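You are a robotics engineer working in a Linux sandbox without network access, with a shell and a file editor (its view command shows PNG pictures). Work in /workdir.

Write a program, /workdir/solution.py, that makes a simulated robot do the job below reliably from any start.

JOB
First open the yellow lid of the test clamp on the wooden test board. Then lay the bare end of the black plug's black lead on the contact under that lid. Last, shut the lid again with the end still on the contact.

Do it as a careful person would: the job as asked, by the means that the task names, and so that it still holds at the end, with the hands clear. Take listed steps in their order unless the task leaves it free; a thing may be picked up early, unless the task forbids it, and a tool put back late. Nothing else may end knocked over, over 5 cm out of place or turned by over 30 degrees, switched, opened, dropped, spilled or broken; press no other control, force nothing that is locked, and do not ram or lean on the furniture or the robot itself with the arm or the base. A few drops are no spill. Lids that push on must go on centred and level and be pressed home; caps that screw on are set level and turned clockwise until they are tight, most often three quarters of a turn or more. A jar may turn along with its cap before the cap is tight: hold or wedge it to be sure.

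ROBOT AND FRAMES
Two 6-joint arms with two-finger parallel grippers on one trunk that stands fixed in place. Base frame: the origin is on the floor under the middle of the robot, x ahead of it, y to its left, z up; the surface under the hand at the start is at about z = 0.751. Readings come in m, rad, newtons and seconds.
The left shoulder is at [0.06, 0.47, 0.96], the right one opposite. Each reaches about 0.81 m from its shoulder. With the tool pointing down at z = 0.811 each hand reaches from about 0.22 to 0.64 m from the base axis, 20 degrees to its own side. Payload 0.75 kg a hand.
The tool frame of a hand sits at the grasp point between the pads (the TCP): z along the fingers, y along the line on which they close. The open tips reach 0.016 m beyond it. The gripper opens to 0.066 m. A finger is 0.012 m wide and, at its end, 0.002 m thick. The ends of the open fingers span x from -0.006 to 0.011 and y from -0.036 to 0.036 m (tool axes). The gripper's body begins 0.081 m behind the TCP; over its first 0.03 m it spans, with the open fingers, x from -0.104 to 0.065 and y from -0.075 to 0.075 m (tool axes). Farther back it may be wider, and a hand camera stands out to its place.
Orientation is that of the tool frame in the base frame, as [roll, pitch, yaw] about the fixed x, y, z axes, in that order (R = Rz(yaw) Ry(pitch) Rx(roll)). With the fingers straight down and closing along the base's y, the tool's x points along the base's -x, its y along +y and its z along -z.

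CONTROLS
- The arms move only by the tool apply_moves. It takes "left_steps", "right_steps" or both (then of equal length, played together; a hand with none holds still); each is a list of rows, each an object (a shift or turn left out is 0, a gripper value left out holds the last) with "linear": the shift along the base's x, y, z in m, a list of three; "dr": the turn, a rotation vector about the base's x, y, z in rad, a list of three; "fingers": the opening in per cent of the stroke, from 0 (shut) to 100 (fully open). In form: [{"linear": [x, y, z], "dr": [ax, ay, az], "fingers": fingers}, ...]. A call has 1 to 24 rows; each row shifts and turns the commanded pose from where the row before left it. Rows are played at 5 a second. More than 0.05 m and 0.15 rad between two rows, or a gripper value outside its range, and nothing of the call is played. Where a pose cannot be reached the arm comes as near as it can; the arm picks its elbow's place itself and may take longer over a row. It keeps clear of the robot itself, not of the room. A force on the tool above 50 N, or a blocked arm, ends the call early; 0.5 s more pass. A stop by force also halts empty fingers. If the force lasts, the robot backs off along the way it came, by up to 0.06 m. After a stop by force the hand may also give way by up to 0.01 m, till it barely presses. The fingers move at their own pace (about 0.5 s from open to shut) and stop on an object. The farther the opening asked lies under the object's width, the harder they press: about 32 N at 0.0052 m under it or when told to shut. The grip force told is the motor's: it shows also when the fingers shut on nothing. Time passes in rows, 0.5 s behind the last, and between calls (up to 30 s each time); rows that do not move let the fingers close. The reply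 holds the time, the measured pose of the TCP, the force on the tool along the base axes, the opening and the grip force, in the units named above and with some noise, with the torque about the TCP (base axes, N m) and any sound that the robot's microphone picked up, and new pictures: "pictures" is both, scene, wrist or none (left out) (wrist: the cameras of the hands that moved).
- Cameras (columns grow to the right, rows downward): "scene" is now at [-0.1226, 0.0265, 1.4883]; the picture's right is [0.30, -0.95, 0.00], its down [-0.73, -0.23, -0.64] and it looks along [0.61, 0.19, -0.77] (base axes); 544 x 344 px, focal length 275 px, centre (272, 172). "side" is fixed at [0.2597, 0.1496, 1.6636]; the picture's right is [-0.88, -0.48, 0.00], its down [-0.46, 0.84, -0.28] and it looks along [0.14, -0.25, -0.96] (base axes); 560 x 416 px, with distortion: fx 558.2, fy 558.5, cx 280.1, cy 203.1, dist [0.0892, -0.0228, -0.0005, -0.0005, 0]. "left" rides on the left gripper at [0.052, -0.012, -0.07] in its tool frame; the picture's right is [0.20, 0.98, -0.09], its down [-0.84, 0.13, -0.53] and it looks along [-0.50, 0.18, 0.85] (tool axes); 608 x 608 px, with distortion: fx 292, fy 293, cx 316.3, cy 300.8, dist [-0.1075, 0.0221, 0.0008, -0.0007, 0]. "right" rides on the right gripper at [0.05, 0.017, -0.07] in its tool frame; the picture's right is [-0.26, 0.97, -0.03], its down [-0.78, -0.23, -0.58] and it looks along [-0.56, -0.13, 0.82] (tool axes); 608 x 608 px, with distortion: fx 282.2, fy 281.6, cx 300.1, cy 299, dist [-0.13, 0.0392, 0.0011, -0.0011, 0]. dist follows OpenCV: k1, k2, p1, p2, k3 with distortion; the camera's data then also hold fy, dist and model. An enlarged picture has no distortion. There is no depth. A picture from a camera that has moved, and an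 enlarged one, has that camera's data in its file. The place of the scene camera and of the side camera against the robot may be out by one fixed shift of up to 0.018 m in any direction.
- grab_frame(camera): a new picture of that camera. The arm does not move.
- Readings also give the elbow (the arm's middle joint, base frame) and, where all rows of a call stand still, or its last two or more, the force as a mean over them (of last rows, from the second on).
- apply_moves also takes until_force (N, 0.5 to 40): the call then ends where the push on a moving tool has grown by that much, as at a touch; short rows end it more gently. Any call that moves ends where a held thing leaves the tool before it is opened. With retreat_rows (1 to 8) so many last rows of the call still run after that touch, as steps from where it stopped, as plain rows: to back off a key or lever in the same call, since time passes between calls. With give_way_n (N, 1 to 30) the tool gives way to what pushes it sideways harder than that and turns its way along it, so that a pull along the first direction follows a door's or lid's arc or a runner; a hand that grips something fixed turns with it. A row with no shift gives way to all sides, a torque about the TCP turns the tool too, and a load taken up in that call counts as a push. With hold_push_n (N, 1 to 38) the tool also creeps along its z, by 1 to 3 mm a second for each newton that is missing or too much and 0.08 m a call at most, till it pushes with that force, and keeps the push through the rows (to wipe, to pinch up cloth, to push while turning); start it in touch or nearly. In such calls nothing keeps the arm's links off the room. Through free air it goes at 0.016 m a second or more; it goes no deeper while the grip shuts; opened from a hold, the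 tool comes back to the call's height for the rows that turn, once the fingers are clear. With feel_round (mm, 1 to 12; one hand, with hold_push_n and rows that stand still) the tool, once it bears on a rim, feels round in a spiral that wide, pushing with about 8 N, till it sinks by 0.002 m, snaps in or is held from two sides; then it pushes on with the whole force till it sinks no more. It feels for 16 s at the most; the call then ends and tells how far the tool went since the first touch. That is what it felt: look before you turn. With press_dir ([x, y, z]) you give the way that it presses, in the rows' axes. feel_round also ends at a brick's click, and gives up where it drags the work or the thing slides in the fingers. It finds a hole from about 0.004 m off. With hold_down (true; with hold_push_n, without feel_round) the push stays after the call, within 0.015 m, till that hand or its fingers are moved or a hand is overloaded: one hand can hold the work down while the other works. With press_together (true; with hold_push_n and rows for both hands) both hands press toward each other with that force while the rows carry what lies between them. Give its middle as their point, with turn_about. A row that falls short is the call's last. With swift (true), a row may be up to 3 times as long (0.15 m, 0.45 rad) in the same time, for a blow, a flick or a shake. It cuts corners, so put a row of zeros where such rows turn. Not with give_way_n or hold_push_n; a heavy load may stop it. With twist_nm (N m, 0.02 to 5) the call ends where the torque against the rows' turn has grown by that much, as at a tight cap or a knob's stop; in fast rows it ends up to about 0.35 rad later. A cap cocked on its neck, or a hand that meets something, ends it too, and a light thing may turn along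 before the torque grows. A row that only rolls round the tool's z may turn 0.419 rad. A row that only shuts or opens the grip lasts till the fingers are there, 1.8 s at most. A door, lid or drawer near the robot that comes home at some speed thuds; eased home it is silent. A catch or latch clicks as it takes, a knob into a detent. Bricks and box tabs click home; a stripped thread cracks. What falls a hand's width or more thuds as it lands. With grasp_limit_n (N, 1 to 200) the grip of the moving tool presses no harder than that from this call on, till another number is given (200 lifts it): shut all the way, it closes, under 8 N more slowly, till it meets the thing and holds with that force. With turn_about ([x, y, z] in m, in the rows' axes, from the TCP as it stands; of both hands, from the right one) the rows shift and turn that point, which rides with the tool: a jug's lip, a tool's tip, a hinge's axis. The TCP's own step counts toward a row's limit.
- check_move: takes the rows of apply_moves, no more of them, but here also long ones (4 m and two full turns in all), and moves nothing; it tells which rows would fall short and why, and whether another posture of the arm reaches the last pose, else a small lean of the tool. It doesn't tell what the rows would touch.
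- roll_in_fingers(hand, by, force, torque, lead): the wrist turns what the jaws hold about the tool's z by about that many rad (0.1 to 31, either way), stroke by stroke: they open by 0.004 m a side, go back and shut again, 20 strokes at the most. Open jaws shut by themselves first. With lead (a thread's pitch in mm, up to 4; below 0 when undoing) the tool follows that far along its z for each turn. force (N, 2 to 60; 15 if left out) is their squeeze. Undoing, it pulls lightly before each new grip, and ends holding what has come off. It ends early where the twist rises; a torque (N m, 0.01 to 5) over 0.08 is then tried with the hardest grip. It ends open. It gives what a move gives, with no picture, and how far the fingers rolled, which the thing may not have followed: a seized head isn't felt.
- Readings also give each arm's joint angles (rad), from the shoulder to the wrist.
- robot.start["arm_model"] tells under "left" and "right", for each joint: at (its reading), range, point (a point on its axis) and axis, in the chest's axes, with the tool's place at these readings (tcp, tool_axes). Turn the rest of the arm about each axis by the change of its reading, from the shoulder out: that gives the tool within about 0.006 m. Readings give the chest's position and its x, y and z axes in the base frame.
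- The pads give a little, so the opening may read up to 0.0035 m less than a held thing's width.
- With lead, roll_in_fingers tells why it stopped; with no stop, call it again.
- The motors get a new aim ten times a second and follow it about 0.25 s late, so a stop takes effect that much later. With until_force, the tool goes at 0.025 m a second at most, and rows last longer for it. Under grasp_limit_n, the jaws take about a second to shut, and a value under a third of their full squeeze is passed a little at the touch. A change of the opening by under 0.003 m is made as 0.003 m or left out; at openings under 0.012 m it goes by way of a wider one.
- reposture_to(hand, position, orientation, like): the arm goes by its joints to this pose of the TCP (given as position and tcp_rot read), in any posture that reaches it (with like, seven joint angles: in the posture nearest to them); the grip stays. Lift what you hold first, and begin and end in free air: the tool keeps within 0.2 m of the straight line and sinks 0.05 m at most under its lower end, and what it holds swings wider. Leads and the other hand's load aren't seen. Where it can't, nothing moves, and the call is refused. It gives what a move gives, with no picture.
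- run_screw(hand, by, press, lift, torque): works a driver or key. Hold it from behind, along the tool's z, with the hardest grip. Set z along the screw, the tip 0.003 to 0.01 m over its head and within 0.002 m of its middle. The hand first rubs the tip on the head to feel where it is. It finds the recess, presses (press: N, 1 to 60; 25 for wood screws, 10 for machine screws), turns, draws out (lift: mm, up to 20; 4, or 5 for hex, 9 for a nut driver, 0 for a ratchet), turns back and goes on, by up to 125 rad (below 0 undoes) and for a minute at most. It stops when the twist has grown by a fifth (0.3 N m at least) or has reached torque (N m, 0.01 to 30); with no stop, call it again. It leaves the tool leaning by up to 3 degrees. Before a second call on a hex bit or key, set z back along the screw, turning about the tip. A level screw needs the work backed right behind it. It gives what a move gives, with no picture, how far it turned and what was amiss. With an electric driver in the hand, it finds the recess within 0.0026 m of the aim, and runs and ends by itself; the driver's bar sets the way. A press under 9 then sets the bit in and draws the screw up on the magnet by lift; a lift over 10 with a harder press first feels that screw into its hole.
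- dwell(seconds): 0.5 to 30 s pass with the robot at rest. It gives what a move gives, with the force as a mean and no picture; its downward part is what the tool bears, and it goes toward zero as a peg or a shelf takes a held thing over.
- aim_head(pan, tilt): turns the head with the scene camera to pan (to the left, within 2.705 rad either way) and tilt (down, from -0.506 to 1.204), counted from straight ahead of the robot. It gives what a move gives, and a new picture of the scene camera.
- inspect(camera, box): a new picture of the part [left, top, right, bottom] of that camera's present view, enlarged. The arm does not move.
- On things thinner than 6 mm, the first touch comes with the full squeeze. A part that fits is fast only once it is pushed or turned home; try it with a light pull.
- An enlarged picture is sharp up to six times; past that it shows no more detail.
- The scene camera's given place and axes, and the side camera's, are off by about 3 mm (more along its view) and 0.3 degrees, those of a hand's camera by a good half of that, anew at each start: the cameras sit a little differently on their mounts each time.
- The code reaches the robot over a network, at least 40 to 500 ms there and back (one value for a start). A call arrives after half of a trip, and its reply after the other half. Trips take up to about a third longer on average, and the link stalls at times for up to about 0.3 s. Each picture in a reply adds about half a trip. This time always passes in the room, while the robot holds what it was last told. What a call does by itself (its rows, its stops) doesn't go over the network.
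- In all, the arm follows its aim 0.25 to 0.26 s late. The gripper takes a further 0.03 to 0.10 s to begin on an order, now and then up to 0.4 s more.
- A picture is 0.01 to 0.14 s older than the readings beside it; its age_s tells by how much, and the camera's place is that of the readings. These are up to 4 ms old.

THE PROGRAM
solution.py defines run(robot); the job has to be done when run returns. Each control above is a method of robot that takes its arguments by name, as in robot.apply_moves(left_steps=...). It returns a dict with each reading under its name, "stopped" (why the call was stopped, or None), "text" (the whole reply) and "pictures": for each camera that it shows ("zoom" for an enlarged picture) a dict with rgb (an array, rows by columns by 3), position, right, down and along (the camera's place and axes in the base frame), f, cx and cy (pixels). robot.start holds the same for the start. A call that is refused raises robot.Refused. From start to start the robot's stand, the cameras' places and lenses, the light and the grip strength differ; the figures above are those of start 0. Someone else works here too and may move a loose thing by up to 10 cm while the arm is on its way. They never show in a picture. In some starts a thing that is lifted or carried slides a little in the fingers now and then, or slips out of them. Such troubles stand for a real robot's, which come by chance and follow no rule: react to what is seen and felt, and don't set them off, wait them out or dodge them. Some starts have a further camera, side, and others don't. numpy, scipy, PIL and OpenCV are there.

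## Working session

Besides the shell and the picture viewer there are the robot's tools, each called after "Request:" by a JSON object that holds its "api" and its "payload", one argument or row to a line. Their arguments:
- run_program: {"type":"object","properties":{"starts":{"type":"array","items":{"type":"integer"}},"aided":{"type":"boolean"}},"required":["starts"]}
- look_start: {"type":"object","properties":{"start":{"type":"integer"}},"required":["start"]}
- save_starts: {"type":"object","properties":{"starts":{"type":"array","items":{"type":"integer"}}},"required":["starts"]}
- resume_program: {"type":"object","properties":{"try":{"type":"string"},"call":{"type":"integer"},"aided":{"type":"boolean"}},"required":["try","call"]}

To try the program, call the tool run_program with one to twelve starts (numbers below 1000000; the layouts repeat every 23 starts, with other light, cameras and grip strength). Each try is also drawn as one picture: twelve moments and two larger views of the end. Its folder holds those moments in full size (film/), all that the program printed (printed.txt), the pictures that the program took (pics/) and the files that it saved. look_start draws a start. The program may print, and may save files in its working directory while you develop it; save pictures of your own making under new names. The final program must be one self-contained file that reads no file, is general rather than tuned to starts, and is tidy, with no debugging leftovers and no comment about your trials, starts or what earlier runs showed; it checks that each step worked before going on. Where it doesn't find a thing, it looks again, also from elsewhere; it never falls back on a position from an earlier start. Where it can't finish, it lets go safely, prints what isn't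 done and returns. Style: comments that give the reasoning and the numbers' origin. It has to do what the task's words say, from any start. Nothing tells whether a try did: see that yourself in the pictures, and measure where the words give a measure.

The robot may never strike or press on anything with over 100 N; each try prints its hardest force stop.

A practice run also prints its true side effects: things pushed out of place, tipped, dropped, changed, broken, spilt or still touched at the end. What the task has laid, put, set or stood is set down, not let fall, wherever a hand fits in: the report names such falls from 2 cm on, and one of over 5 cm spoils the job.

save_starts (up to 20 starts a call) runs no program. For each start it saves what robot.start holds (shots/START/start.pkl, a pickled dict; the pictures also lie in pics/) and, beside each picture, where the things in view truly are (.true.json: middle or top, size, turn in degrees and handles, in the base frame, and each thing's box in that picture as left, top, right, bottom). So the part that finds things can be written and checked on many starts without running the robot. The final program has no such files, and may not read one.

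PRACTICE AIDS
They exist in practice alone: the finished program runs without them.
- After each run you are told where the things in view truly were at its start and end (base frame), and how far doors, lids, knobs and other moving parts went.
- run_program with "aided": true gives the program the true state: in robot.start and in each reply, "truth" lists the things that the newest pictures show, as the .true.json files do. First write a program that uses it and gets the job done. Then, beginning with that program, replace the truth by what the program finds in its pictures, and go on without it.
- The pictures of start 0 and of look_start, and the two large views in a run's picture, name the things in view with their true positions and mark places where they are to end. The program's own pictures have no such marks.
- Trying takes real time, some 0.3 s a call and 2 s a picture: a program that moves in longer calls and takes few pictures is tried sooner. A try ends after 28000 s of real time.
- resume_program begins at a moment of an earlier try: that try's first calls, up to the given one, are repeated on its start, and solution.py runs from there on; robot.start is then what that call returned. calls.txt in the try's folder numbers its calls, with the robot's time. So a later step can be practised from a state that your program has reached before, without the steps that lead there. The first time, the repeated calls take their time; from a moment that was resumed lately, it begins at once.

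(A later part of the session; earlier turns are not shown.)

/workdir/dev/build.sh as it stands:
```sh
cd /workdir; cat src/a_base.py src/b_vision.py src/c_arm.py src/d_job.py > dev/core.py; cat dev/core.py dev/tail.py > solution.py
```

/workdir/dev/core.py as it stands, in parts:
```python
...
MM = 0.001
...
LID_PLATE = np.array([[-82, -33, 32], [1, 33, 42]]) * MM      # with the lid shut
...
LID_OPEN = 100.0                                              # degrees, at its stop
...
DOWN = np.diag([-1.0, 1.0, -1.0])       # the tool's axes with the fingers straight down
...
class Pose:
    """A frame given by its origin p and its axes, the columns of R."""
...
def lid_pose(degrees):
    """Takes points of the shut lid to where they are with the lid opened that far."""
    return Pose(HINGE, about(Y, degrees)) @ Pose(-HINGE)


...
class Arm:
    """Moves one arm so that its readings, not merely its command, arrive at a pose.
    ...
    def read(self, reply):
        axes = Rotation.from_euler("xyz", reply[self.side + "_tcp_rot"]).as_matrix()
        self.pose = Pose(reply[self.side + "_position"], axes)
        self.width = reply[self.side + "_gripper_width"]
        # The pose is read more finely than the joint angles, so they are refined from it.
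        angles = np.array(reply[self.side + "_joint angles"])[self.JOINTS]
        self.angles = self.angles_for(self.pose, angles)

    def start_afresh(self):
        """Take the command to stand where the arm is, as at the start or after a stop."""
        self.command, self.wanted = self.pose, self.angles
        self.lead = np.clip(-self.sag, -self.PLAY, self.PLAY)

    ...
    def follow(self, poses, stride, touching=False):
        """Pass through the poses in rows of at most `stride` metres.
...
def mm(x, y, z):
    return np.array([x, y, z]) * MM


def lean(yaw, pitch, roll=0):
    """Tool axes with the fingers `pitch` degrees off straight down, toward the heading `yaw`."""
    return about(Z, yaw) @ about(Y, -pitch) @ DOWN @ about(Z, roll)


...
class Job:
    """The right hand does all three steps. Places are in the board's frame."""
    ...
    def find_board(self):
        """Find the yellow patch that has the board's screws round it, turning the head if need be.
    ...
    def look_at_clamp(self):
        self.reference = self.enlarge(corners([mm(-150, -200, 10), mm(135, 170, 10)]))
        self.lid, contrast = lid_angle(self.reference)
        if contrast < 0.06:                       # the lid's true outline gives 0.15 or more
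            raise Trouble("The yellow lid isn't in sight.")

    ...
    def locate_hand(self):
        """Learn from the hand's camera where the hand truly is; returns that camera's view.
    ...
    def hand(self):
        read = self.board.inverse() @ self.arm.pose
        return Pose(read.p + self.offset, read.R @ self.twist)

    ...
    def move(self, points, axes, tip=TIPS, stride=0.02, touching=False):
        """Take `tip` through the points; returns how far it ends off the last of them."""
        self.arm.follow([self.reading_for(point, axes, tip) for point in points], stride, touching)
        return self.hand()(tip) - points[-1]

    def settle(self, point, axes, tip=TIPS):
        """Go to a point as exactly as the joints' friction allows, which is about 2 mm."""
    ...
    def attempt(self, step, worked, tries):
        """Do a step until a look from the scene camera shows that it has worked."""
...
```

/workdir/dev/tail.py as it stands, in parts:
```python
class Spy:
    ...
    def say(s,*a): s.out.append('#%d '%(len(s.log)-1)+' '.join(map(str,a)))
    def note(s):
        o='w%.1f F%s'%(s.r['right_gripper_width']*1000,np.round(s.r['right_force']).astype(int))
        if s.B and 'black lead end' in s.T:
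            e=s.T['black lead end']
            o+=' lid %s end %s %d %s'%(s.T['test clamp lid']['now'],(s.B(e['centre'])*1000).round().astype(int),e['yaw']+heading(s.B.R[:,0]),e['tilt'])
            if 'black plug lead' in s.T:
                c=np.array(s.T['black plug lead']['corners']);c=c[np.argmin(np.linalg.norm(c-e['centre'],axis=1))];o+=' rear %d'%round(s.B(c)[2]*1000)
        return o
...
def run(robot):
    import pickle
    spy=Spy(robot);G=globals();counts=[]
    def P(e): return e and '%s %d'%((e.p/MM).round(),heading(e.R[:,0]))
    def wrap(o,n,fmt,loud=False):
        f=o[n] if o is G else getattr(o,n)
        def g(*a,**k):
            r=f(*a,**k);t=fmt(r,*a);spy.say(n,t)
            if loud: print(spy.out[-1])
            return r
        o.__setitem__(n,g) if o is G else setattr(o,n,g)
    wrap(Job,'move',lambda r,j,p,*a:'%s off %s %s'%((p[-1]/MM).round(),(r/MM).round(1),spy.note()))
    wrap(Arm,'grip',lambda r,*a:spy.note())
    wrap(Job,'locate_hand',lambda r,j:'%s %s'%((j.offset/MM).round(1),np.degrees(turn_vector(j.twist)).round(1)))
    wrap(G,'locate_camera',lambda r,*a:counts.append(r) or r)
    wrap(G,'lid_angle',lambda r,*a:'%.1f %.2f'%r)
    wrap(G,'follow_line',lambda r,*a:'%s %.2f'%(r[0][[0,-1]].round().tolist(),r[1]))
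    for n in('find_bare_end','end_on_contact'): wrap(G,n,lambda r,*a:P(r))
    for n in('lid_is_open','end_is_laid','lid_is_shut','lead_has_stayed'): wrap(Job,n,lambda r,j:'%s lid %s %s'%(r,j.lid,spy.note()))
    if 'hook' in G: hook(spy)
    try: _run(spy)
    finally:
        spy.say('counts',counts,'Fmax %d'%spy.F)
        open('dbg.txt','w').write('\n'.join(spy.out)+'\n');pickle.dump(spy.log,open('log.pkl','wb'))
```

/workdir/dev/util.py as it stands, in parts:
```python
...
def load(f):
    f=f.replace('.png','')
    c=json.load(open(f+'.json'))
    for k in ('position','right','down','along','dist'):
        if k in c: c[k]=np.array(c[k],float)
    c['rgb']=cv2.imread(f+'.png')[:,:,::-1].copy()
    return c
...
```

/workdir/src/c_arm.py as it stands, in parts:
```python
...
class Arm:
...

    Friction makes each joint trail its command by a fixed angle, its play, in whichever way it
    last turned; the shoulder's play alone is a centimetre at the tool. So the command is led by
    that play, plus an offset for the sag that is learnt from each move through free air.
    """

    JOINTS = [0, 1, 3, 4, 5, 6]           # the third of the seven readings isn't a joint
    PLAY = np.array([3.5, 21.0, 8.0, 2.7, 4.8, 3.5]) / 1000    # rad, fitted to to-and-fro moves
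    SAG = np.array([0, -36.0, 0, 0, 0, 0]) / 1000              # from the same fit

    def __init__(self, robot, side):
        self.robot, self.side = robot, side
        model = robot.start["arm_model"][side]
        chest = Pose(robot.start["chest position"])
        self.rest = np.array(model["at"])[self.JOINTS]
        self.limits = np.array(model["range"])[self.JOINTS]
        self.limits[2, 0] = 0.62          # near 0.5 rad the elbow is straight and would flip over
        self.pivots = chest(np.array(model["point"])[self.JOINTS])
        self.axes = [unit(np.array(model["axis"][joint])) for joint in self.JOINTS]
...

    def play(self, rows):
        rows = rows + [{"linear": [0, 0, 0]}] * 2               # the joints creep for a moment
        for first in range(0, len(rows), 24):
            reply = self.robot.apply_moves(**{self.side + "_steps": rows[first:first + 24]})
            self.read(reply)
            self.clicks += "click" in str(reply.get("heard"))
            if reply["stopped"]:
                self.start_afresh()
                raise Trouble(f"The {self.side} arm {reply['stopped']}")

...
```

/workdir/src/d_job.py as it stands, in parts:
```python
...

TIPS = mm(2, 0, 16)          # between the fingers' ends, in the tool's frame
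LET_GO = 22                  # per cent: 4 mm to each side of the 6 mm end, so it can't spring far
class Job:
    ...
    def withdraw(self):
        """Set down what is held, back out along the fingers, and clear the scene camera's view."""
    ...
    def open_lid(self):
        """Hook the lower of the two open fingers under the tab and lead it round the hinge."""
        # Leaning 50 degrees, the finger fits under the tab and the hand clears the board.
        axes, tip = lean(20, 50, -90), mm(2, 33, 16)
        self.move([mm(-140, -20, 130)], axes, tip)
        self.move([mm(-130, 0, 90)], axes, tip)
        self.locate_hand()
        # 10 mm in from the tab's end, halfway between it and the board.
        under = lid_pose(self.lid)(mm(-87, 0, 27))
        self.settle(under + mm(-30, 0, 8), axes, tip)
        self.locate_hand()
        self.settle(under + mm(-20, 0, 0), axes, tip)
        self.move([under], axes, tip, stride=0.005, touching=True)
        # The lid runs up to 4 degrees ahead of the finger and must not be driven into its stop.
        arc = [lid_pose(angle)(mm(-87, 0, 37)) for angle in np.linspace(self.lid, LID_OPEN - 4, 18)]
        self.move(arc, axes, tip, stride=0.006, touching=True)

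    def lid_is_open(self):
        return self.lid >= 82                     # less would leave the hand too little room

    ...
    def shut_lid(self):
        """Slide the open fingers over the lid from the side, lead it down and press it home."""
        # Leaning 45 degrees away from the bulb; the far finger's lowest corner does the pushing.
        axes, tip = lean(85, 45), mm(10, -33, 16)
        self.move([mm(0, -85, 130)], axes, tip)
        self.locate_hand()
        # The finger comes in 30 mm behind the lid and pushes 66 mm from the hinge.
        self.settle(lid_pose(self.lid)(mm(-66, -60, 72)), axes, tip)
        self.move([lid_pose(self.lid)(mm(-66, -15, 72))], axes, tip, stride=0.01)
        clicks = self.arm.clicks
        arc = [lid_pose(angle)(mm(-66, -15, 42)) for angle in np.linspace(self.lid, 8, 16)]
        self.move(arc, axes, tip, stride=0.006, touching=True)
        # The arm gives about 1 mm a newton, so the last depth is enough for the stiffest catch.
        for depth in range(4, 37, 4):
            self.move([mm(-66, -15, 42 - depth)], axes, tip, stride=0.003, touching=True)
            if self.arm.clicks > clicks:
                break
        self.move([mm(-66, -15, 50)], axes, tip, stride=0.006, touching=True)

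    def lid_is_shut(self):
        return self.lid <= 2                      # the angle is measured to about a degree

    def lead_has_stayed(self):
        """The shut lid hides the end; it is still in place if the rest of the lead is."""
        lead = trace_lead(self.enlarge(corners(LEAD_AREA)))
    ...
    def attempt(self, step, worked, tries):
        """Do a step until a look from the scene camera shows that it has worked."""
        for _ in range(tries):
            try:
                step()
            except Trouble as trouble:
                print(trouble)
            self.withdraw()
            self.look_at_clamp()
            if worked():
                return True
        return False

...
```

View /tmp/m.png

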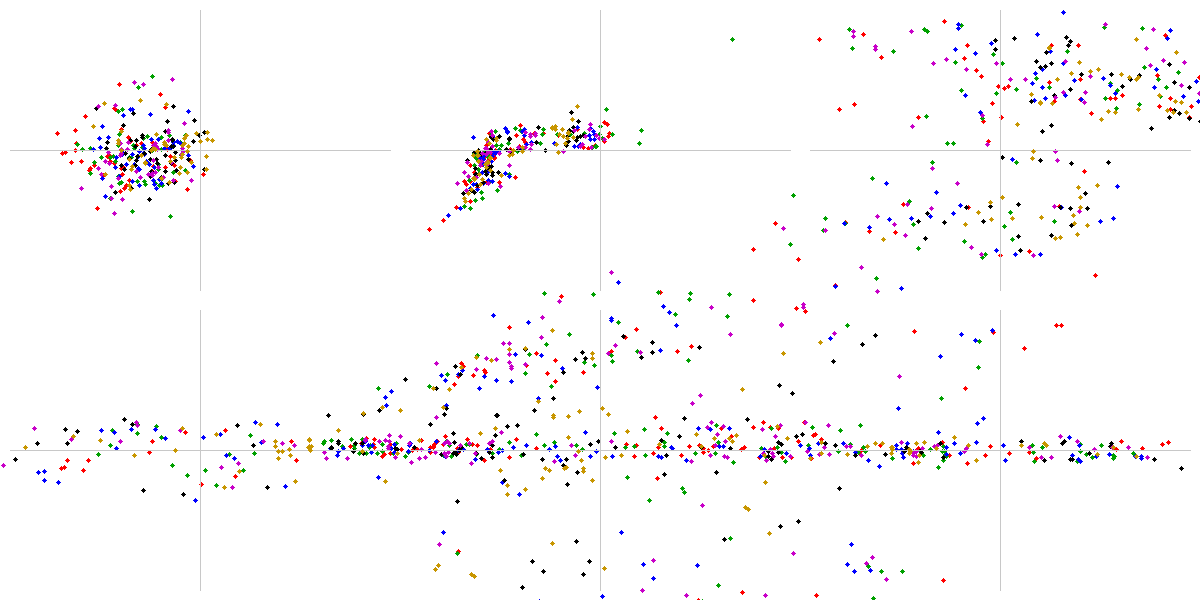

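```bash
cd /workdir && cat > dev/hook.py <<'EOF'


def hook(spy):
    def shut_lid(self, **kw):
        axes, tip = lean(85, 45), mm(10, -33, 16)
        self.move([mm(0, -85, 130)], axes, tip)
        self.locate_hand()
        self.settle(lid_pose(self.lid)(mm(-66, -60, 72)), axes, tip)
        self.move([lid_pose(self.lid)(mm(-66, -15, 72))], axes, tip, stride=0.01)
        arc = [lid_pose(angle)(mm(-66, -15, 42)) for angle in np.linspace(self.lid, 8, 16)]
        self.move(arc, axes, tip, stride=0.006, touching=True)
        self.move([mm(-70,-10,70)], axes, tip, stride=0.01)
        self.settle(mm(-89,0,70), axes, tip)
        self.move([mm(-89,0,46)], axes, tip, stride=0.004, touching=True)
        for n in (10,18,26,32,38):
            r=self.robot.apply_moves(right_steps=[{"linear":[0,0,0]}]*10,hold_push_n=n,press_dir=[0,0,-1],**kw)
            self.arm.read(r)
            spy.say('HOOK push',n,kw,(self.hand()(tip)/MM).round(1),spy.note(),r.get('right_mean force'))
            if n==10: spy.say(r['text'][:600])
            if r['stopped'] or r.get('heard'): break
        # how is the command left?
        r=self.robot.apply_moves(right_steps=[{"linear":[0,0,0]}]*4);self.arm.read(r)
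        spy.say('HOOK after',(self.hand()(tip)/MM).round(1),spy.note())
        r=self.robot.apply_moves(right_steps=[{"linear":[0,0,0.01]}]*5+[{"linear":[0,0,0]}]*2);self.arm.read(r)
        spy.say('HOOK up50',(self.hand()(tip)/MM).round(1),spy.note())
        self.arm.start_afresh()
    def work(self):
        Arm(self.robot, "left").follow([Pose([0.28, 0.36, 1.12], DOWN)], 0.04)
        self.arm.follow([Pose([0.3, -0.36, 1.12], DOWN)], 0.04)
        self.find_board();self.look_at_clamp()
        if self.lid<5: self.attempt(self.open_lid, self.lid_is_open, 1)
        self.attempt(lambda: shut_lid(self), self.lid_is_shut, 1)
        self.attempt(self.open_lid, self.lid_is_open, 1)
        self.attempt(lambda: shut_lid(self,give_way_n=5), self.lid_is_shut, 1)
    Job.work=work
EOF
cat dev/core.py dev/hook.py dev/tail.py > solution.py
```

```text
(no output)
```

Request:
{"api": "run_program", "payload": {
  "starts": [24],
  "aided": true
}}

```text
start 24: the program ran to its end; ended at 142 s after 63 calls; force stops 0; side effects: none; picture: runs/012_start24/film.png
truly, at the start (base frame, m): test clamp lid middle [0.46, 0.04, 0.798], turned to 14.6 degrees (shut 0.0, open 100.0); black lead end middle [0.581, -0.082, 0.753], turned 26.0 degrees; test clamp contact top [0.444, 0.039, 0.778], turned -84.0 degrees; blackened bulb middle [0.451, 0.15, 0.84], turned -84.0 degrees; breaker switch middle [0.427, 0.318, 0.82], turned to -28.0 degrees (shut -28.0, open 28.0); black plug lead middle [0.508, -0.172, 0.754]; black plug middle [0.484, -0.3, 0.758], turned -174.0 degrees; white lead end middle [0.435, 0.426, 0.753], turned -92.0 degrees; white plug middle [0.375, 0.463, 0.758], turned -174.0 degrees
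truly, at the end (base frame, m): test clamp lid middle [0.457, 0.04, 0.788], turned to -0.0 degrees (shut 0.0, open 100.0); black lead end middle [0.581, -0.082, 0.753], turned 26.0 degrees; test clamp contact top [0.444, 0.039, 0.778], turned -84.0 degrees; black plug middle [0.484, -0.3, 0.758], turned -174.0 degrees; black plug lead middle [0.508, -0.172, 0.754]; breaker switch middle [0.427, 0.318, 0.82], turned to -28.0 degrees (shut -28.0, open 28.0); blackened bulb middle [0.451, 0.15, 0.84], turned -84.0 degrees; white plug middle [0.375, 0.463, 0.758], turned -174.0 degrees; white lead end middle [0.435, 0.426, 0.753], turned -92.0 degrees; white plug lead middle [0.409, 0.54, 0.754]
truly, parts that move: test clamp lid turns from 0 (shut) to 100 (open) degrees: 14.6 at the start, -0 to 95.8 on the way, -0 at the end; breaker switch turns from -28 (shut) to 28 (open) degrees: -28 at the start, -28 to -28 on the way, -28 at the end
Done: the lid is shut, with the bare end on the contact under it.
```

```bash
cd /workdir && cat runs/012_start24/dbg.txt | sed -E 's/ end \[.*rear [0-9]+//' | cut -c1-200
```

```text
#6 lid_angle 15.0 0.21
#8 move [  0. -85. 130.] off [ -9.9  -0.7 -16.1] w66.0 F[-14 -10   1] lid 14.6
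#9 locate_camera 299
#9 locate_hand [ 1.   0.1 13.9] [ 0.7 -3.7  4.4]
#10 move [-53. -60.  88.] off [ 0.  -3.3 -0.1] w66.0 F[14 11 -6] lid 14.6
#11 move [-53. -60.  88.] off [-0.3  1.3  2.5] w66.0 F[-13 -11   3] lid 14.6
#12 move [-53. -60.  88.] off [ 0.3 -1.3 -1.5] w66.0 F[-13 -10   3] lid 14.6
#13 move [-53. -15.  88.] off [-1.   1.5 -0.4] w66.0 F[-10 -12   4] lid 14.6
#14 move [-64. -15.  51.] off [-0.  -1.5 -0. ] w66.0 F[3 2 6] lid 10.2
#15 move [-70. -10.  70.] off [0.4 0.4 0.5] w66.0 F[ 0 -1 -9] lid 9.1
#16 move [-89.   0.  70.] off [ 0.6 -1.5 -1.2] w66.0 F[14 15 -7] lid 9.1
#17 move [-89.   0.  46.] off [-1.3 -0.2  0. ] w66.0 F[3 1 5] lid 2.6
#18 HOOK push 10 {} [-89.4   0.6  45. ] w65.0 F[ -6 -13  14] lid 2.0 [-4.05, -8.9, 13.68]
#18 time: 37.2
left_position: [0.272, 0.364, 1.1341]
left_tcp_rot: [-3.116, 0.04, 3.138]
left_force: [10.1, -5.8, 8.0]
left_mean force: [9.62, -5.59, 7.95]
left_wrist_torque: [-0.1, -0.27, 0.05]
left_gripper_width: 0.066
left_gripper_force: 0.0
left_joint angles: [0.457, -0.405, 0.0, 1.724, 0.007, 1.775, 0.456]
left_elbow: [0.003, 0.498, 1.2592]
right_position: [0.3691, 0.0367, 0.8088]
right_tcp_rot: [-3.077, 0.728, -1.452]
right_force: [-6.1, -12.7, 14.4]
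right_mean force: [-4.05, -8.9, 13.68]
right_wrist_torque: [-0.13, -0.18, -0.23]
right_gripper_width: 0.065
right_gripper_force: 0.0
right_join
#19 HOOK push 18 {} [-88.3   1.7  44.7] w64.3 F[ -7 -15  22] lid 1.9 [-7.6, -14.68, 20.65]
#20 heard click
#20 HOOK push 26 {} [-87.6   3.7  41.6] w63.6 F[-19 -31  33] lid -0.0 [-14.26, -24.33, 29.17]
#21 HOOK after [-87.6   3.7  41.6] w63.6 F[-19 -29  32] lid -0.0
#22 HOOK up50 [-93.4  -2.8  41.9] w66.0 F[ 7  9 -8] lid -0.0
#23 move [-128.  -25.   80.] off [ 3.8  4.2 17.1] w66.0 F[ 9 13 -8] lid -0.0
#24 move [-148.  -65.  150.] off [1.4 1.5 5.5] w66.0 F[ 9 10 -7] lid -0.0
#25 move [ -60. -300.  330.] off [7.9 8.1 0.6] w66.0 F[-18  -9 -10] lid -0.0
#26 grip w66.0 F[-18  -8 -12] lid -0.0
#27 lid_angle 1.0 0.21
#27 lid_is_shut True lid 1.0 w66.0 F[-18  -8 -12] lid -0.0
#28 move [-140.  -20.  130.] off [-4.6 -2.   0.2] w66.0 F[ -4 -14   3] lid -0.0
#29 move [-130.    0.   90.] off [-5.3  1.4 -4.5] w66.0 F[ -3 -16   4] lid -0.0
#30 locate_camera 423
#30 locate_hand [-4.1 -6.5  4.3] [-2.3 -0.   5.6]
#31 move [-117.    0.   37.] off [-2.1  2.  -1. ] w66.0 F[ -6 -12   7] lid -0.0
#32 move [-117.    0.   37.] off [ 0.4 -1.   0.1] w66.0 F[ -6 -16   5] lid -0.0
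#33 locate_camera 330
#33 locate_hand [-2.5 -8.5  4.4] [-2.   0.5  5.7]
#34 move [-107.    0.   29.] off [-0.9 -0.3  0.2] w66.0 F[ -7 -14   6] lid -0.0
#35 move [-87.   0.  29.] off [-0.2  0.4 -1.6] w66.0 F[ -8 -14   6] lid -0.0
#37 move [ 16.   0. 116.] off [-0.6  1.  -6.2] w66.0 F[-14 -22   2] lid 95.8
#38 move [  4.  -3. 164.] off [ 0.8  3.  -9.9] w66.0 F[14 23 -4] lid 92.0
#39 move [-16. -43. 234.] off [0.9 1.6 3.9] w66.0 F[12 20 -1] lid 92.0
#40 move [ -60. -300.  330.] off [ 7.1 -6.4  8.8] w66.0 F[ 2  1 -7] lid 92.0
#41 grip w66.0 F[ 2  1 -6] lid 92.0
#42 lid_angle 91.0 0.24
#42 lid_is_open True lid 91.0 w66.0 F[ 2  1 -6] lid 92.0
#43 move [  0. -85. 130.] off [  0.4 -18.8  -0.7] w66.0 F[-16 -10   1] lid 92.0
#44 locate_camera 279
#44 locate_hand [ 0.6 -0.9 13.2] [ 1.2 -3.3  4.8]
#45 move [ 43. -60.  95.] off [-6.9 -4.6 -7.6] w66.0 F[-20 -14   2] lid 92.0
#46 move [ 43. -60.  95.] off [-1.2 -1.2 -3. ] w66.0 F[-19 -14   2] lid 92.0
#47 move [ 43. -60.  95.] off [0.8 0.2 1.6] w66.0 F[-18 -12   0] lid 92.0
#48 move [ 43. -15.  95.] off [ 1.3 -0.7 -3.1] w66.0 F[-23 -19   1] lid 92.0
#50 move [-64. -15.  51.] off [-1.7 -2.9  3.5] w66.0 F[3 1 6] lid 13.8
#51 move [-70. -10.  70.] off [-0.2 -1.6  2.8] w66.0 F[ 0 -1 -9] lid 13.1
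#52 move [-89.   0.  70.] off [-0.9 -0.9  0.2] w66.0 F[13 13 -6] lid 13.1
#53 move [-89.   0.  46.] off [-2.5 -1.3 -0.9] w66.0 F[-1 -2  5] lid 2.5
#54 HOOK push 10 {'give_way_n': 5} [-90.6  -0.2  44. ] w65.0 F[-14 -16  14] lid 2.1 [-9.01, -12.74, 13.63]
#54 time: 124.2
left_position: [0.2718, 0.3641, 1.134]
left_tcp_rot: [-3.115, 0.04, 3.138]
left_force: [9.4, -5.3, 6.7]
left_mean force: [9.23, -5.34, 7.19]
left_wrist_torque: [-0.08, -0.22, 0.02]
left_gripper_width: 0.066
left_gripper_force: 0.1
left_joint angles: [0.457, -0.405, 0.0, 1.724, 0.007, 1.775, 0.456]
left_elbow: [0.003, 0.498, 1.2592]
right_position: [0.3684, 0.0368, 0.8088]
right_tcp_rot: [-3.084, 0.737, -1.445]
right_force: [-14.2, -15.9, 14.4]
right_mean force: [-9.01, -12.74, 13.63]
right_wrist_torque: [-0.03, -0.57, -0.62]
right_gripper_width: 0.065
right_gripper_force: 0.0
right
#55 HOOK push 18 {'give_way_n': 5} [-89.9   0.8  43.4] w64.3 F[ -8 -13  22] lid 1.9 [-8.15, -14.14, 20.06]
#56 heard click
#56 HOOK push 26 {'give_way_n': 5} [-89.8   1.9  40.6] w63.6 F[-12 -19  31] lid -0.0 [-9.83, -17.26, 27.96]
#57 HOOK after [-89.8   1.9  40.6] w63.6 F[-12 -19  31] lid -0.0
#58 HOOK up50 [-96.   -7.4  41.2] w66.0 F[10 14 -7] lid -0.0
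#59 move [-131.  -30.   80.] off [ 0.7 -1.9 -0.9] w66.0 F[10 12 -8] lid -0.0
#60 move [-151.  -70.  150.] off [2.2 1.6 3.8] w66.0 F[10 13 -5] lid -0.0
#61 move [ -60. -300.  330.] off [ 6.4  9.4 -0.2] w66.0 F[-17  -9 -12] lid -0.0
#62 grip w66.0 F[-17  -9 -11] lid -0.0
#63 lid_angle 1.0 0.21
#63 lid_is_shut True lid 1.0 w66.0 F[-17  -9 -11] lid -0.0
#63 counts [299, 423, 330, 279] Fmax 49
```

```bash
cd /workdir && python - <<'EOF'
import pickle
L=pickle.load(open('runs/012_start24/log.pkl','rb'))
for i in (18,20,54,56):
    t=L[i][2]['text'];print(i,t[t.index('right_elbow'):]);print([k for k in L[i][2] if not k.startswith(('left','right'))], L[i][2]['time']-L[i-1][2]['time'])
EOF
```

```text
18 right_elbow: [0.219, -0.2799, 1.1391]
right joints allow a turn about the tool's z of: [4.538, -1.396]
chest position: [-0.0003, -0.0002, 0.9599]
chest axes: [[1.0, 0.0, 0.0004], [0.0, 1.0, 0.0003], [-0.0004, -0.0003, 1.0]]
head pan, tilt: [-0.099, 0.878]
['stopped', 'text', 'time', 'chest position', 'chest axes', 'head pan, tilt', 'truth', 'pictures'] 2.6000000000000014
20 right_elbow: [0.221, -0.278, 1.136]
right joints allow a turn about the tool's z of: [4.712, -1.396]
chest position: [-0.0007, -0.0005, 0.96]
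chest axes: [[1.0, 0.0, 0.0008], [0.0, 1.0, 0.0007], [-0.0008, -0.0007, 1.0]]
head pan, tilt: [-0.099, 0.878]
heard: click
['stopped', 'text', 'time', 'chest position', 'chest axes', 'head pan, tilt', 'heard', 'truth', 'pictures'] 2.6000000000000014
54 right_elbow: [0.2202, -0.2801, 1.138]
right joints allow a turn about the tool's z of: [4.538, -1.396]
chest position: [-0.0003, -0.0003, 0.96]
chest axes: [[1.0, 0.0, 0.0003], [0.0, 1.0, 0.0002], [-0.0003, -0.0002, 1.0]]
head pan, tilt: [-0.099, 0.878]
['stopped', 'text', 'time', 'chest position', 'chest axes', 'head pan, tilt', 'truth', 'pictures'] 2.6000000000000085
56 right_elbow: [0.222, -0.279, 1.1361]
right joints allow a turn about the tool's z of: [4.712, -1.396]
chest position: [-0.0006, -0.0005, 0.9599]
chest axes: [[1.0, 0.0, 0.0007], [0.0, 1.0, 0.0006], [-0.0007, -0.0006, 1.0]]
head pan, tilt: [-0.099, 0.878]
heard: click
['stopped', 'text', 'time', 'chest position', 'chest axes', 'head pan, tilt', 'heard', 'truth', 'pictures'] 2.6000000000000085
```

```bash
cd /workdir && python - <<'EOF'
import re
p='src/c_arm.py';s=open(p).read()
s=s.replace('''    def play(self, rows):
        rows = rows + [{"linear": [0, 0, 0]}] * 2               # the joints creep for a moment
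        for first in range(0, len(rows), 24):
            reply = self.robot.apply_moves(**{self.side + "_steps": rows[first:first + 24]})
''','''    def press(self, newtons):
        """Bear down on what the tool touches. An outstretched arm that is merely sent down
        shoves outward as hard as it presses, so the tool gives way to the sides."""
        self.play([self.STILL] * 8, hold_push_n=newtons, press_dir=[0, 0, -1], give_way_n=5)

    def play(self, rows, **how):
        rows = rows + [self.STILL] * 2    # the joints creep for a moment
        for first in range(0, len(rows), 24):
            reply = self.robot.apply_moves(**{self.side + "_steps": rows[first:first + 24]}, **how)
''')
s=s.replace('''    SAG = np.array([0, -36.0, 0, 0, 0, 0]) / 1000              # from the same fit
''','''    SAG = np.array([0, -36.0, 0, 0, 0, 0]) / 1000              # from the same fit
    STILL = {"linear": [0, 0, 0]}
''')
open(p,'w').write(s)
p='src/d_job.py';s=open(p).read()
a=s.index("        clicks = self.arm.clicks\n");b=s.index("    def lid_is_shut")
s=s[:a]+'''        clicks = self.arm.clicks
        self.move(lid_arc(mm(-66, -15, 42), self.lid, 6), axes, tip, stride=0.006, touching=True)
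        # The catch takes hold at 2.5 degrees and needs least force on the middle of the tab.
        tab = mm(-88, 0, 44)
        self.move([lid_pose(25)(mm(-66, -15, 42))], axes, tip, stride=0.01, touching=True)
        self.settle(lid_pose(25)(tab), axes, tip)
        self.move(lid_arc(tab, 25, 1.5), axes, tip, stride=0.006, touching=True)
        for newtons in (8, 14, 20, 26, 31, 36):   # the task gives up to 32 N for a catch
            slipped_off = self.hand()(tip)[2] < LID_PLATE[0, 2]
            if self.arm.clicks > clicks or slipped_off:
                break
            self.arm.press(newtons)
        self.arm.press(1)                         # easing off brings the command back to the hand

'''+s[b:]
s=s.replace('''        arc = [lid_pose(angle)(mm(-87, 0, 37)) for angle in np.linspace(self.lid, LID_OPEN - 4, 18)]
''','''        arc = lid_arc(mm(-87, 0, 37), self.lid, LID_OPEN - 4)
''')
s=s.replace('''TIPS = mm(2, 0, 16) ''','''def lid_arc(point, start, end):
    """The way of a point of the lid between two openings, in steps of 6 degrees at most."""
    angles = np.linspace(start, end, int(abs(end - start) / 6) + 2)
    return [lid_pose(angle)(point) for angle in angles]


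def runs_through(action):
    try:
        action()
    except Trouble as trouble:
        print(trouble)
        return False
    return True


TIPS = mm(2, 0, 16) ''')
s=s.replace('''            try:
                step()
            except Trouble as trouble:
                print(trouble)
            self.withdraw()
            self.look_at_clamp()
''','''            runs_through(step)
            if not runs_through(self.withdraw):   # after a stop, the way out is planned anew
                self.withdraw()
            self.look_at_clamp()
''')
open(p,'w').write(s)
p='dev/tail.py';s=open(p).read()
s=s.replace("    wrap(Arm,'grip',lambda r,*a:spy.note())\n","    wrap(Arm,'grip',lambda r,*a:spy.note())\n    wrap(Arm,'press',lambda r,a,n:'%s %s'%(n,spy.note()))\n")
open(p,'w').write(s)
EOF
cat > dev/sum.sh <<'EOF'
for d in runs/$1_start*; do echo "== $d"; grep -E 'STOP|heard|lid_is_open|end_is_laid|lead_has|counts|None|is_shut False|HOOK' $d/dbg.txt | grep -v 'end_on_contact None' | sed -E 's/ w[0-9.]+ F\[[^]]*\]//; s/ +/ /g; s/(lid_is_open.*) end \[.*/\1/' | cut -c1-140 | tr '\n' ';'; grep -E ' press ' $d/dbg.txt | tail -2 | head -1 | sed -E 's/ lid.*//'; echo; done | grep -v '^$'
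EOF
sh dev/build.sh; python -c "print([(s,s%23) for s in range(46,70)])"
```

```text
[(46, 0), (47, 1), (48, 2), (49, 3), (50, 4), (51, 5), (52, 6), (53, 7), (54, 8), (55, 9), (56, 10), (57, 11), (58, 12), (59, 13), (60, 14), (61, 15), (62, 16), (63, 17), (64, 18), (65, 19), (66, 20), (67, 21), (68, 22), (69, 0)]
```

Request:
{"api": "run_program", "payload": {
  "starts": [24,47,49,62],
  "aided": true
}}

```text
start 24: the program ran to its end; ended at 144 s after 70 calls; force stops 0; side effects: none; picture: runs/013_start24/film.png
truly, at the start (base frame, m): test clamp lid middle [0.46, 0.04, 0.798], turned to 14.6 degrees (shut 0.0, open 100.0); black lead end middle [0.581, -0.082, 0.753], turned 26.0 degrees; test clamp contact top [0.444, 0.039, 0.778], turned -84.0 degrees; blackened bulb middle [0.451, 0.15, 0.84], turned -84.0 degrees; breaker switch middle [0.427, 0.318, 0.82], turned to -28.0 degrees (shut -28.0, open 28.0); black plug lead middle [0.508, -0.172, 0.754]; black plug middle [0.484, -0.3, 0.758], turned -174.0 degrees; white lead end middle [0.435, 0.426, 0.753], turned -92.0 degrees; white plug middle [0.375, 0.463, 0.758], turned -174.0 degrees
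truly, at the end (base frame, m): test clamp lid middle [0.457, 0.04, 0.788], turned to 0.1 degrees (shut 0.0, open 100.0); black lead end middle [0.439, 0.038, 0.78], turned 55.0 degrees; test clamp contact top [0.444, 0.039, 0.778], turned -84.0 degrees; black plug middle [0.452, -0.201, 0.758], turned -153.0 degrees; breaker switch middle [0.427, 0.318, 0.82], turned to -28.0 degrees (shut -28.0, open 28.0); black plug lead middle [0.419, -0.074, 0.765]; blackened bulb middle [0.451, 0.15, 0.84], turned -84.0 degrees; white plug middle [0.375, 0.463, 0.758], turned -174.0 degrees; white lead end middle [0.435, 0.426, 0.753], turned -92.0 degrees; white plug lead middle [0.409, 0.54, 0.754]
truly, parts that move: test clamp lid turns from 0 (shut) to 100 (open) degrees: 14.6 at the start, 0.1 to 96 on the way, 0.1 at the end; breaker switch turns from -28 (shut) to 28 (open) degrees: -28 at the start, -28 to -28 on the way, -28 at the end
Done: the lid is shut, with the bare end on the contact under it.

start 47: the program ran to its end; ended at 139 s after 70 calls; force stops 0; side effects: none; picture: runs/013_start47/film.png
truly, at the start (base frame, m): test clamp lid middle [0.46, 0.04, 0.798], turned to 14.6 degrees (shut 0.0, open 100.0); black lead end middle [0.581, -0.082, 0.753], turned 26.0 degrees; test clamp contact top [0.444, 0.039, 0.778], turned -84.0 degrees; blackened bulb middle [0.451, 0.15, 0.84], turned -84.0 degrees; breaker switch middle [0.427, 0.318, 0.82], turned to -28.0 degrees (shut -28.0, open 28.0); black plug lead middle [0.508, -0.172, 0.754]; black plug middle [0.484, -0.3, 0.758], turned -174.0 degrees
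truly, at the end (base frame, m): test clamp lid middle [0.457, 0.04, 0.788], turned to 0.1 degrees (shut 0.0, open 100.0); black lead end middle [0.438, 0.034, 0.78], turned 52.0 degrees; test clamp contact top [0.444, 0.039, 0.778], turned -84.0 degrees; black plug middle [0.453, -0.201, 0.758], turned -149.0 degrees; breaker switch middle [0.427, 0.318, 0.82], turned to -28.0 degrees (shut -28.0, open 28.0); black plug lead middle [0.415, -0.076, 0.765]; blackened bulb middle [0.451, 0.15, 0.84], turned -84.0 degrees; white plug middle [0.375, 0.463, 0.758], turned -174.0 degrees; white lead end middle [0.435, 0.426, 0.753], turned -92.0 degrees; white plug lead middle [0.409, 0.54, 0.754]
truly, parts that move: test clamp lid turns from 0 (shut) to 100 (open) degrees: 14.6 at the start, 0.1 to 96.5 on the way, 0.1 at the end; breaker switch turns from -28 (shut) to 28 (open) degrees: -28 at the start, -28 to -28 on the way, -28 at the end
Done: the lid is shut, with the bare end on the contact under it.

start 49: the program ran to its end; ended at 157 s after 68 calls; force stops 0; side effects: none; picture: runs/013_start49/film.png
truly, at the start (base frame, m): test clamp lid middle [0.457, 0.032, 0.795], turned to -0.0 degrees (shut 0.0, open 100.0); black lead end middle [0.584, -0.087, 0.76], turned 27.0 degrees; test clamp contact top [0.445, 0.03, 0.785], turned -83.0 degrees; blackened bulb middle [0.448, 0.142, 0.847], turned -83.0 degrees; breaker switch middle [0.42, 0.309, 0.828], turned to -28.0 degrees (shut -28.0, open 28.0); white lead end middle [0.426, 0.417, 0.76], turned -91.0 degrees; white plug middle [0.365, 0.453, 0.765], turned -173.0 degrees; black plug lead middle [0.514, -0.178, 0.761]; black plug middle [0.493, -0.307, 0.765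], turned -173.0 degrees; white plug lead middle [0.396, 0.531, 0.761]
truly, at the end (base frame, m): test clamp lid middle [0.457, 0.032, 0.795], turned to 0.1 degrees (shut 0.0, open 100.0); black lead end middle [0.441, 0.03, 0.787], turned 55.0 degrees; test clamp contact top [0.445, 0.03, 0.785], turned -83.0 degrees; breaker switch middle [0.42, 0.309, 0.828], turned to -28.0 degrees (shut -28.0, open 28.0); black plug middle [0.458, -0.209, 0.765], turned -156.0 degrees; black plug lead middle [0.424, -0.082, 0.771]; white plug middle [0.365, 0.453, 0.765], turned -173.0 degrees; blackened bulb middle [0.448, 0.142, 0.847], turned -83.0 degrees; white lead end middle [0.426, 0.417, 0.76], turned -91.0 degrees; white plug lead middle [0.396, 0.531, 0.761]
truly, parts that move: test clamp lid turns from 0 (shut) to 100 (open) degrees: -0 at the start, -0 to 96.5 on the way, 0.1 at the end; breaker switch turns from -28 (shut) to 28 (open) degrees: -28 at the start, -28 to -28 on the way, -28 at the end
Done: the lid is shut, with the bare end on the contact under it.

start 62: the program ran to its end; ended at 152 s after 73 calls; force stops 0; side effects: none; picture: runs/013_start62/film.png
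truly, at the start (base frame, m): test clamp lid middle [0.466, 0.02, 0.789], turned to 14.8 degrees (shut 0.0, open 100.0); black lead end middle [0.585, -0.103, 0.743], turned 25.0 degrees; test clamp contact top [0.45, 0.019, 0.768], turned -85.0 degrees; black plug lead middle [0.512, -0.192, 0.744]; blackened bulb middle [0.458, 0.13, 0.83], turned -85.0 degrees; black plug middle [0.486, -0.32, 0.748], turned -175.0 degrees; breaker switch middle [0.437, 0.299, 0.81], turned to -28.0 degrees (shut -28.0, open 28.0)
truly, at the end (base frame, m): test clamp lid middle [0.463, 0.02, 0.778], turned to 0.1 degrees (shut 0.0, open 100.0); black lead end middle [0.445, 0.017, 0.77], turned 51.0 degrees; test clamp contact top [0.45, 0.019, 0.768], turned -85.0 degrees; black plug middle [0.451, -0.219, 0.748], turned -152.0 degrees; breaker switch middle [0.437, 0.299, 0.81], turned to -28.0 degrees (shut -28.0, open 28.0); black plug lead middle [0.42, -0.093, 0.755]; white plug middle [0.387, 0.444, 0.748], turned -175.0 degrees; blackened bulb middle [0.458, 0.13, 0.83], turned -85.0 degrees; white lead end middle [0.446, 0.406, 0.743], turned -93.0 degrees; white plug lead middle [0.421, 0.521, 0.744]
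truly, parts that move: test clamp lid turns from 0 (shut) to 100 (open) degrees: 14.8 at the start, 0.1 to 96.1 on the way, 0.1 at the end; breaker switch turns from -28 (shut) to 28 (open) degrees: -28 at the start, -28 to -28 on the way, -28 at the end
Done: the lid is shut, with the bare end on the contact under it.
```

```bash
cd /workdir && sh dev/sum.sh 013; tail -22 runs/013_start24/dbg.txt | sed -E 's/ end \[.*rear [0-9]+//' | cut -c1-150
```

```text
== runs/013_start24
#21 lid_is_open True lid 92.5 lid 93.9;#50 end_is_laid True lid 92.5 lid 93.9 end [-60 0 30] 48 4 rear 30;#63 heard click;#70 lead_has_stayed True lid 1.0 lid 0.1 end [-60 0 29] 49 0 rear 28;#70 counts [401, 339, 154, 134, 363, 260] Fmax 37;#63 press 26 w63.8 F[-11 -16  32]
== runs/013_start47
#21 lid_is_open True lid 94.5 lid 95.5;#50 end_is_laid True lid 94.5 lid 95.5 end [-62 -4 31] 45 5 rear 30;#63 heard click;#70 lead_has_stayed True lid 1.0 lid 0.1 end [-62 -4 29] 46 0 rear 28;#70 counts [474, 455, 189, 147, 436, 368] Fmax 29;#63 press 8 w65.4 F[-2 -5 12]
== runs/013_start49
#22 lid_is_open True lid 91.5 lid 92.2;#49 end_is_laid True lid 91.5 lid 92.2 end [-58 0 29] 48 1 rear 29;#61 heard click;#68 lead_has_stayed True lid 0.5 lid 0.1 end [-58 0 29] 48 0 rear 29;#68 counts [311, 161, 133, 124, 221, 287] Fmax 30;#61 press 14 w64.4 F[ -8 -13  17]
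== runs/013_start62
#22 lid_is_open True lid 91.5 lid 92.6;#51 end_is_laid True lid 91.5 lid 92.6 end [-60 -1 29] 46 1 rear 29;#66 heard click;#73 lead_has_stayed True lid 0.5 lid 0.1 end [-60 -1 29] 46 0 rear 29;#73 counts [350, 375, 160, 127, 341, 320] Fmax 38;#66 press 26 w64.2 F[-12 -15  34]
#53 move [ 45. -60.  94.] off [ 0.1  1.5 -1.6] w66.0 F[-20 -15   0] lid 93.9
#54 move [ 45. -15.  94.] off [-0.6  0.6  0.1] w66.0 F[-23 -20   0] lid 93.9
#56 move [-64. -15.  49.] off [-0.1 -3.   0.6] w66.0 F[2 2 6] lid 9.1
#57 move [-55. -15.  69.] off [ 0.4 -2.4  1.3] w66.0 F[-2  0 -8] lid 8.5
#58 move [-74.   0.  80.] off [-0.2 -2.2  0.5] w66.0 F[15 14 -7] lid 8.5
#59 move [-88.   0.  46.] off [ 0.4 -0.9  0.6] w66.0 F[3 2 5] lid 2.6
#60 press 8 w65.0 F[-6 -9 12] lid 2.1
#61 press 14 w64.8 F[ -6 -12  18] lid 2.0
#62 press 20 w64.3 F[ -8 -13  23] lid 1.9
#63 heard click
#63 press 26 w63.8 F[-11 -16  32] lid 0.5
#64 press 1 w66.0 F[ 8 10  8] lid 0.3
#65 move [-123.  -23.   78.] off [ -1.3  -8.7 -17.2] w66.0 F[ 10  12 -10] lid 0.1
#66 move [-143.  -63.  148.] off [-1.2 -0.4  2. ] w66.0 F[10 12 -5] lid 0.1
#67 move [ -60. -300.  330.] off [ 3.2 -4.7  0.8] w66.0 F[-16  -7 -10] lid 0.1
#68 grip w66.0 F[-16  -7 -11] lid 0.1
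#69 lid_angle 1.0 0.22
#69 lid_is_shut True lid 1.0 w66.0 F[-16  -7 -11] lid 0.1
#70 follow_line [[110.0, 289.0], [115.0, 505.0]] 0.64
#70 follow_line [[435.0, 175.0], [660.0, 176.0]] 0.23
#70 lead_has_stayed True lid 1.0 w66.0 F[-16  -7 -11] lid 0.1
#70 counts [401, 339, 154, 134, 363, 260] Fmax 37
```

```bash
cd /workdir && python - <<'EOF'
p='src/d_job.py';s=open(p).read()
s=s.replace('''        self.arm.press(1)                         # easing off brings the command back to the hand
''','''        self.arm.press(1)                         # easing off brings the command back to the hand
        self.move([tab + mm(0, 0, 25)], axes, tip, stride=0.006)
''')
open(p,'w').write(s)
EOF
sh dev/build.sh
```

```text
(no output)
```

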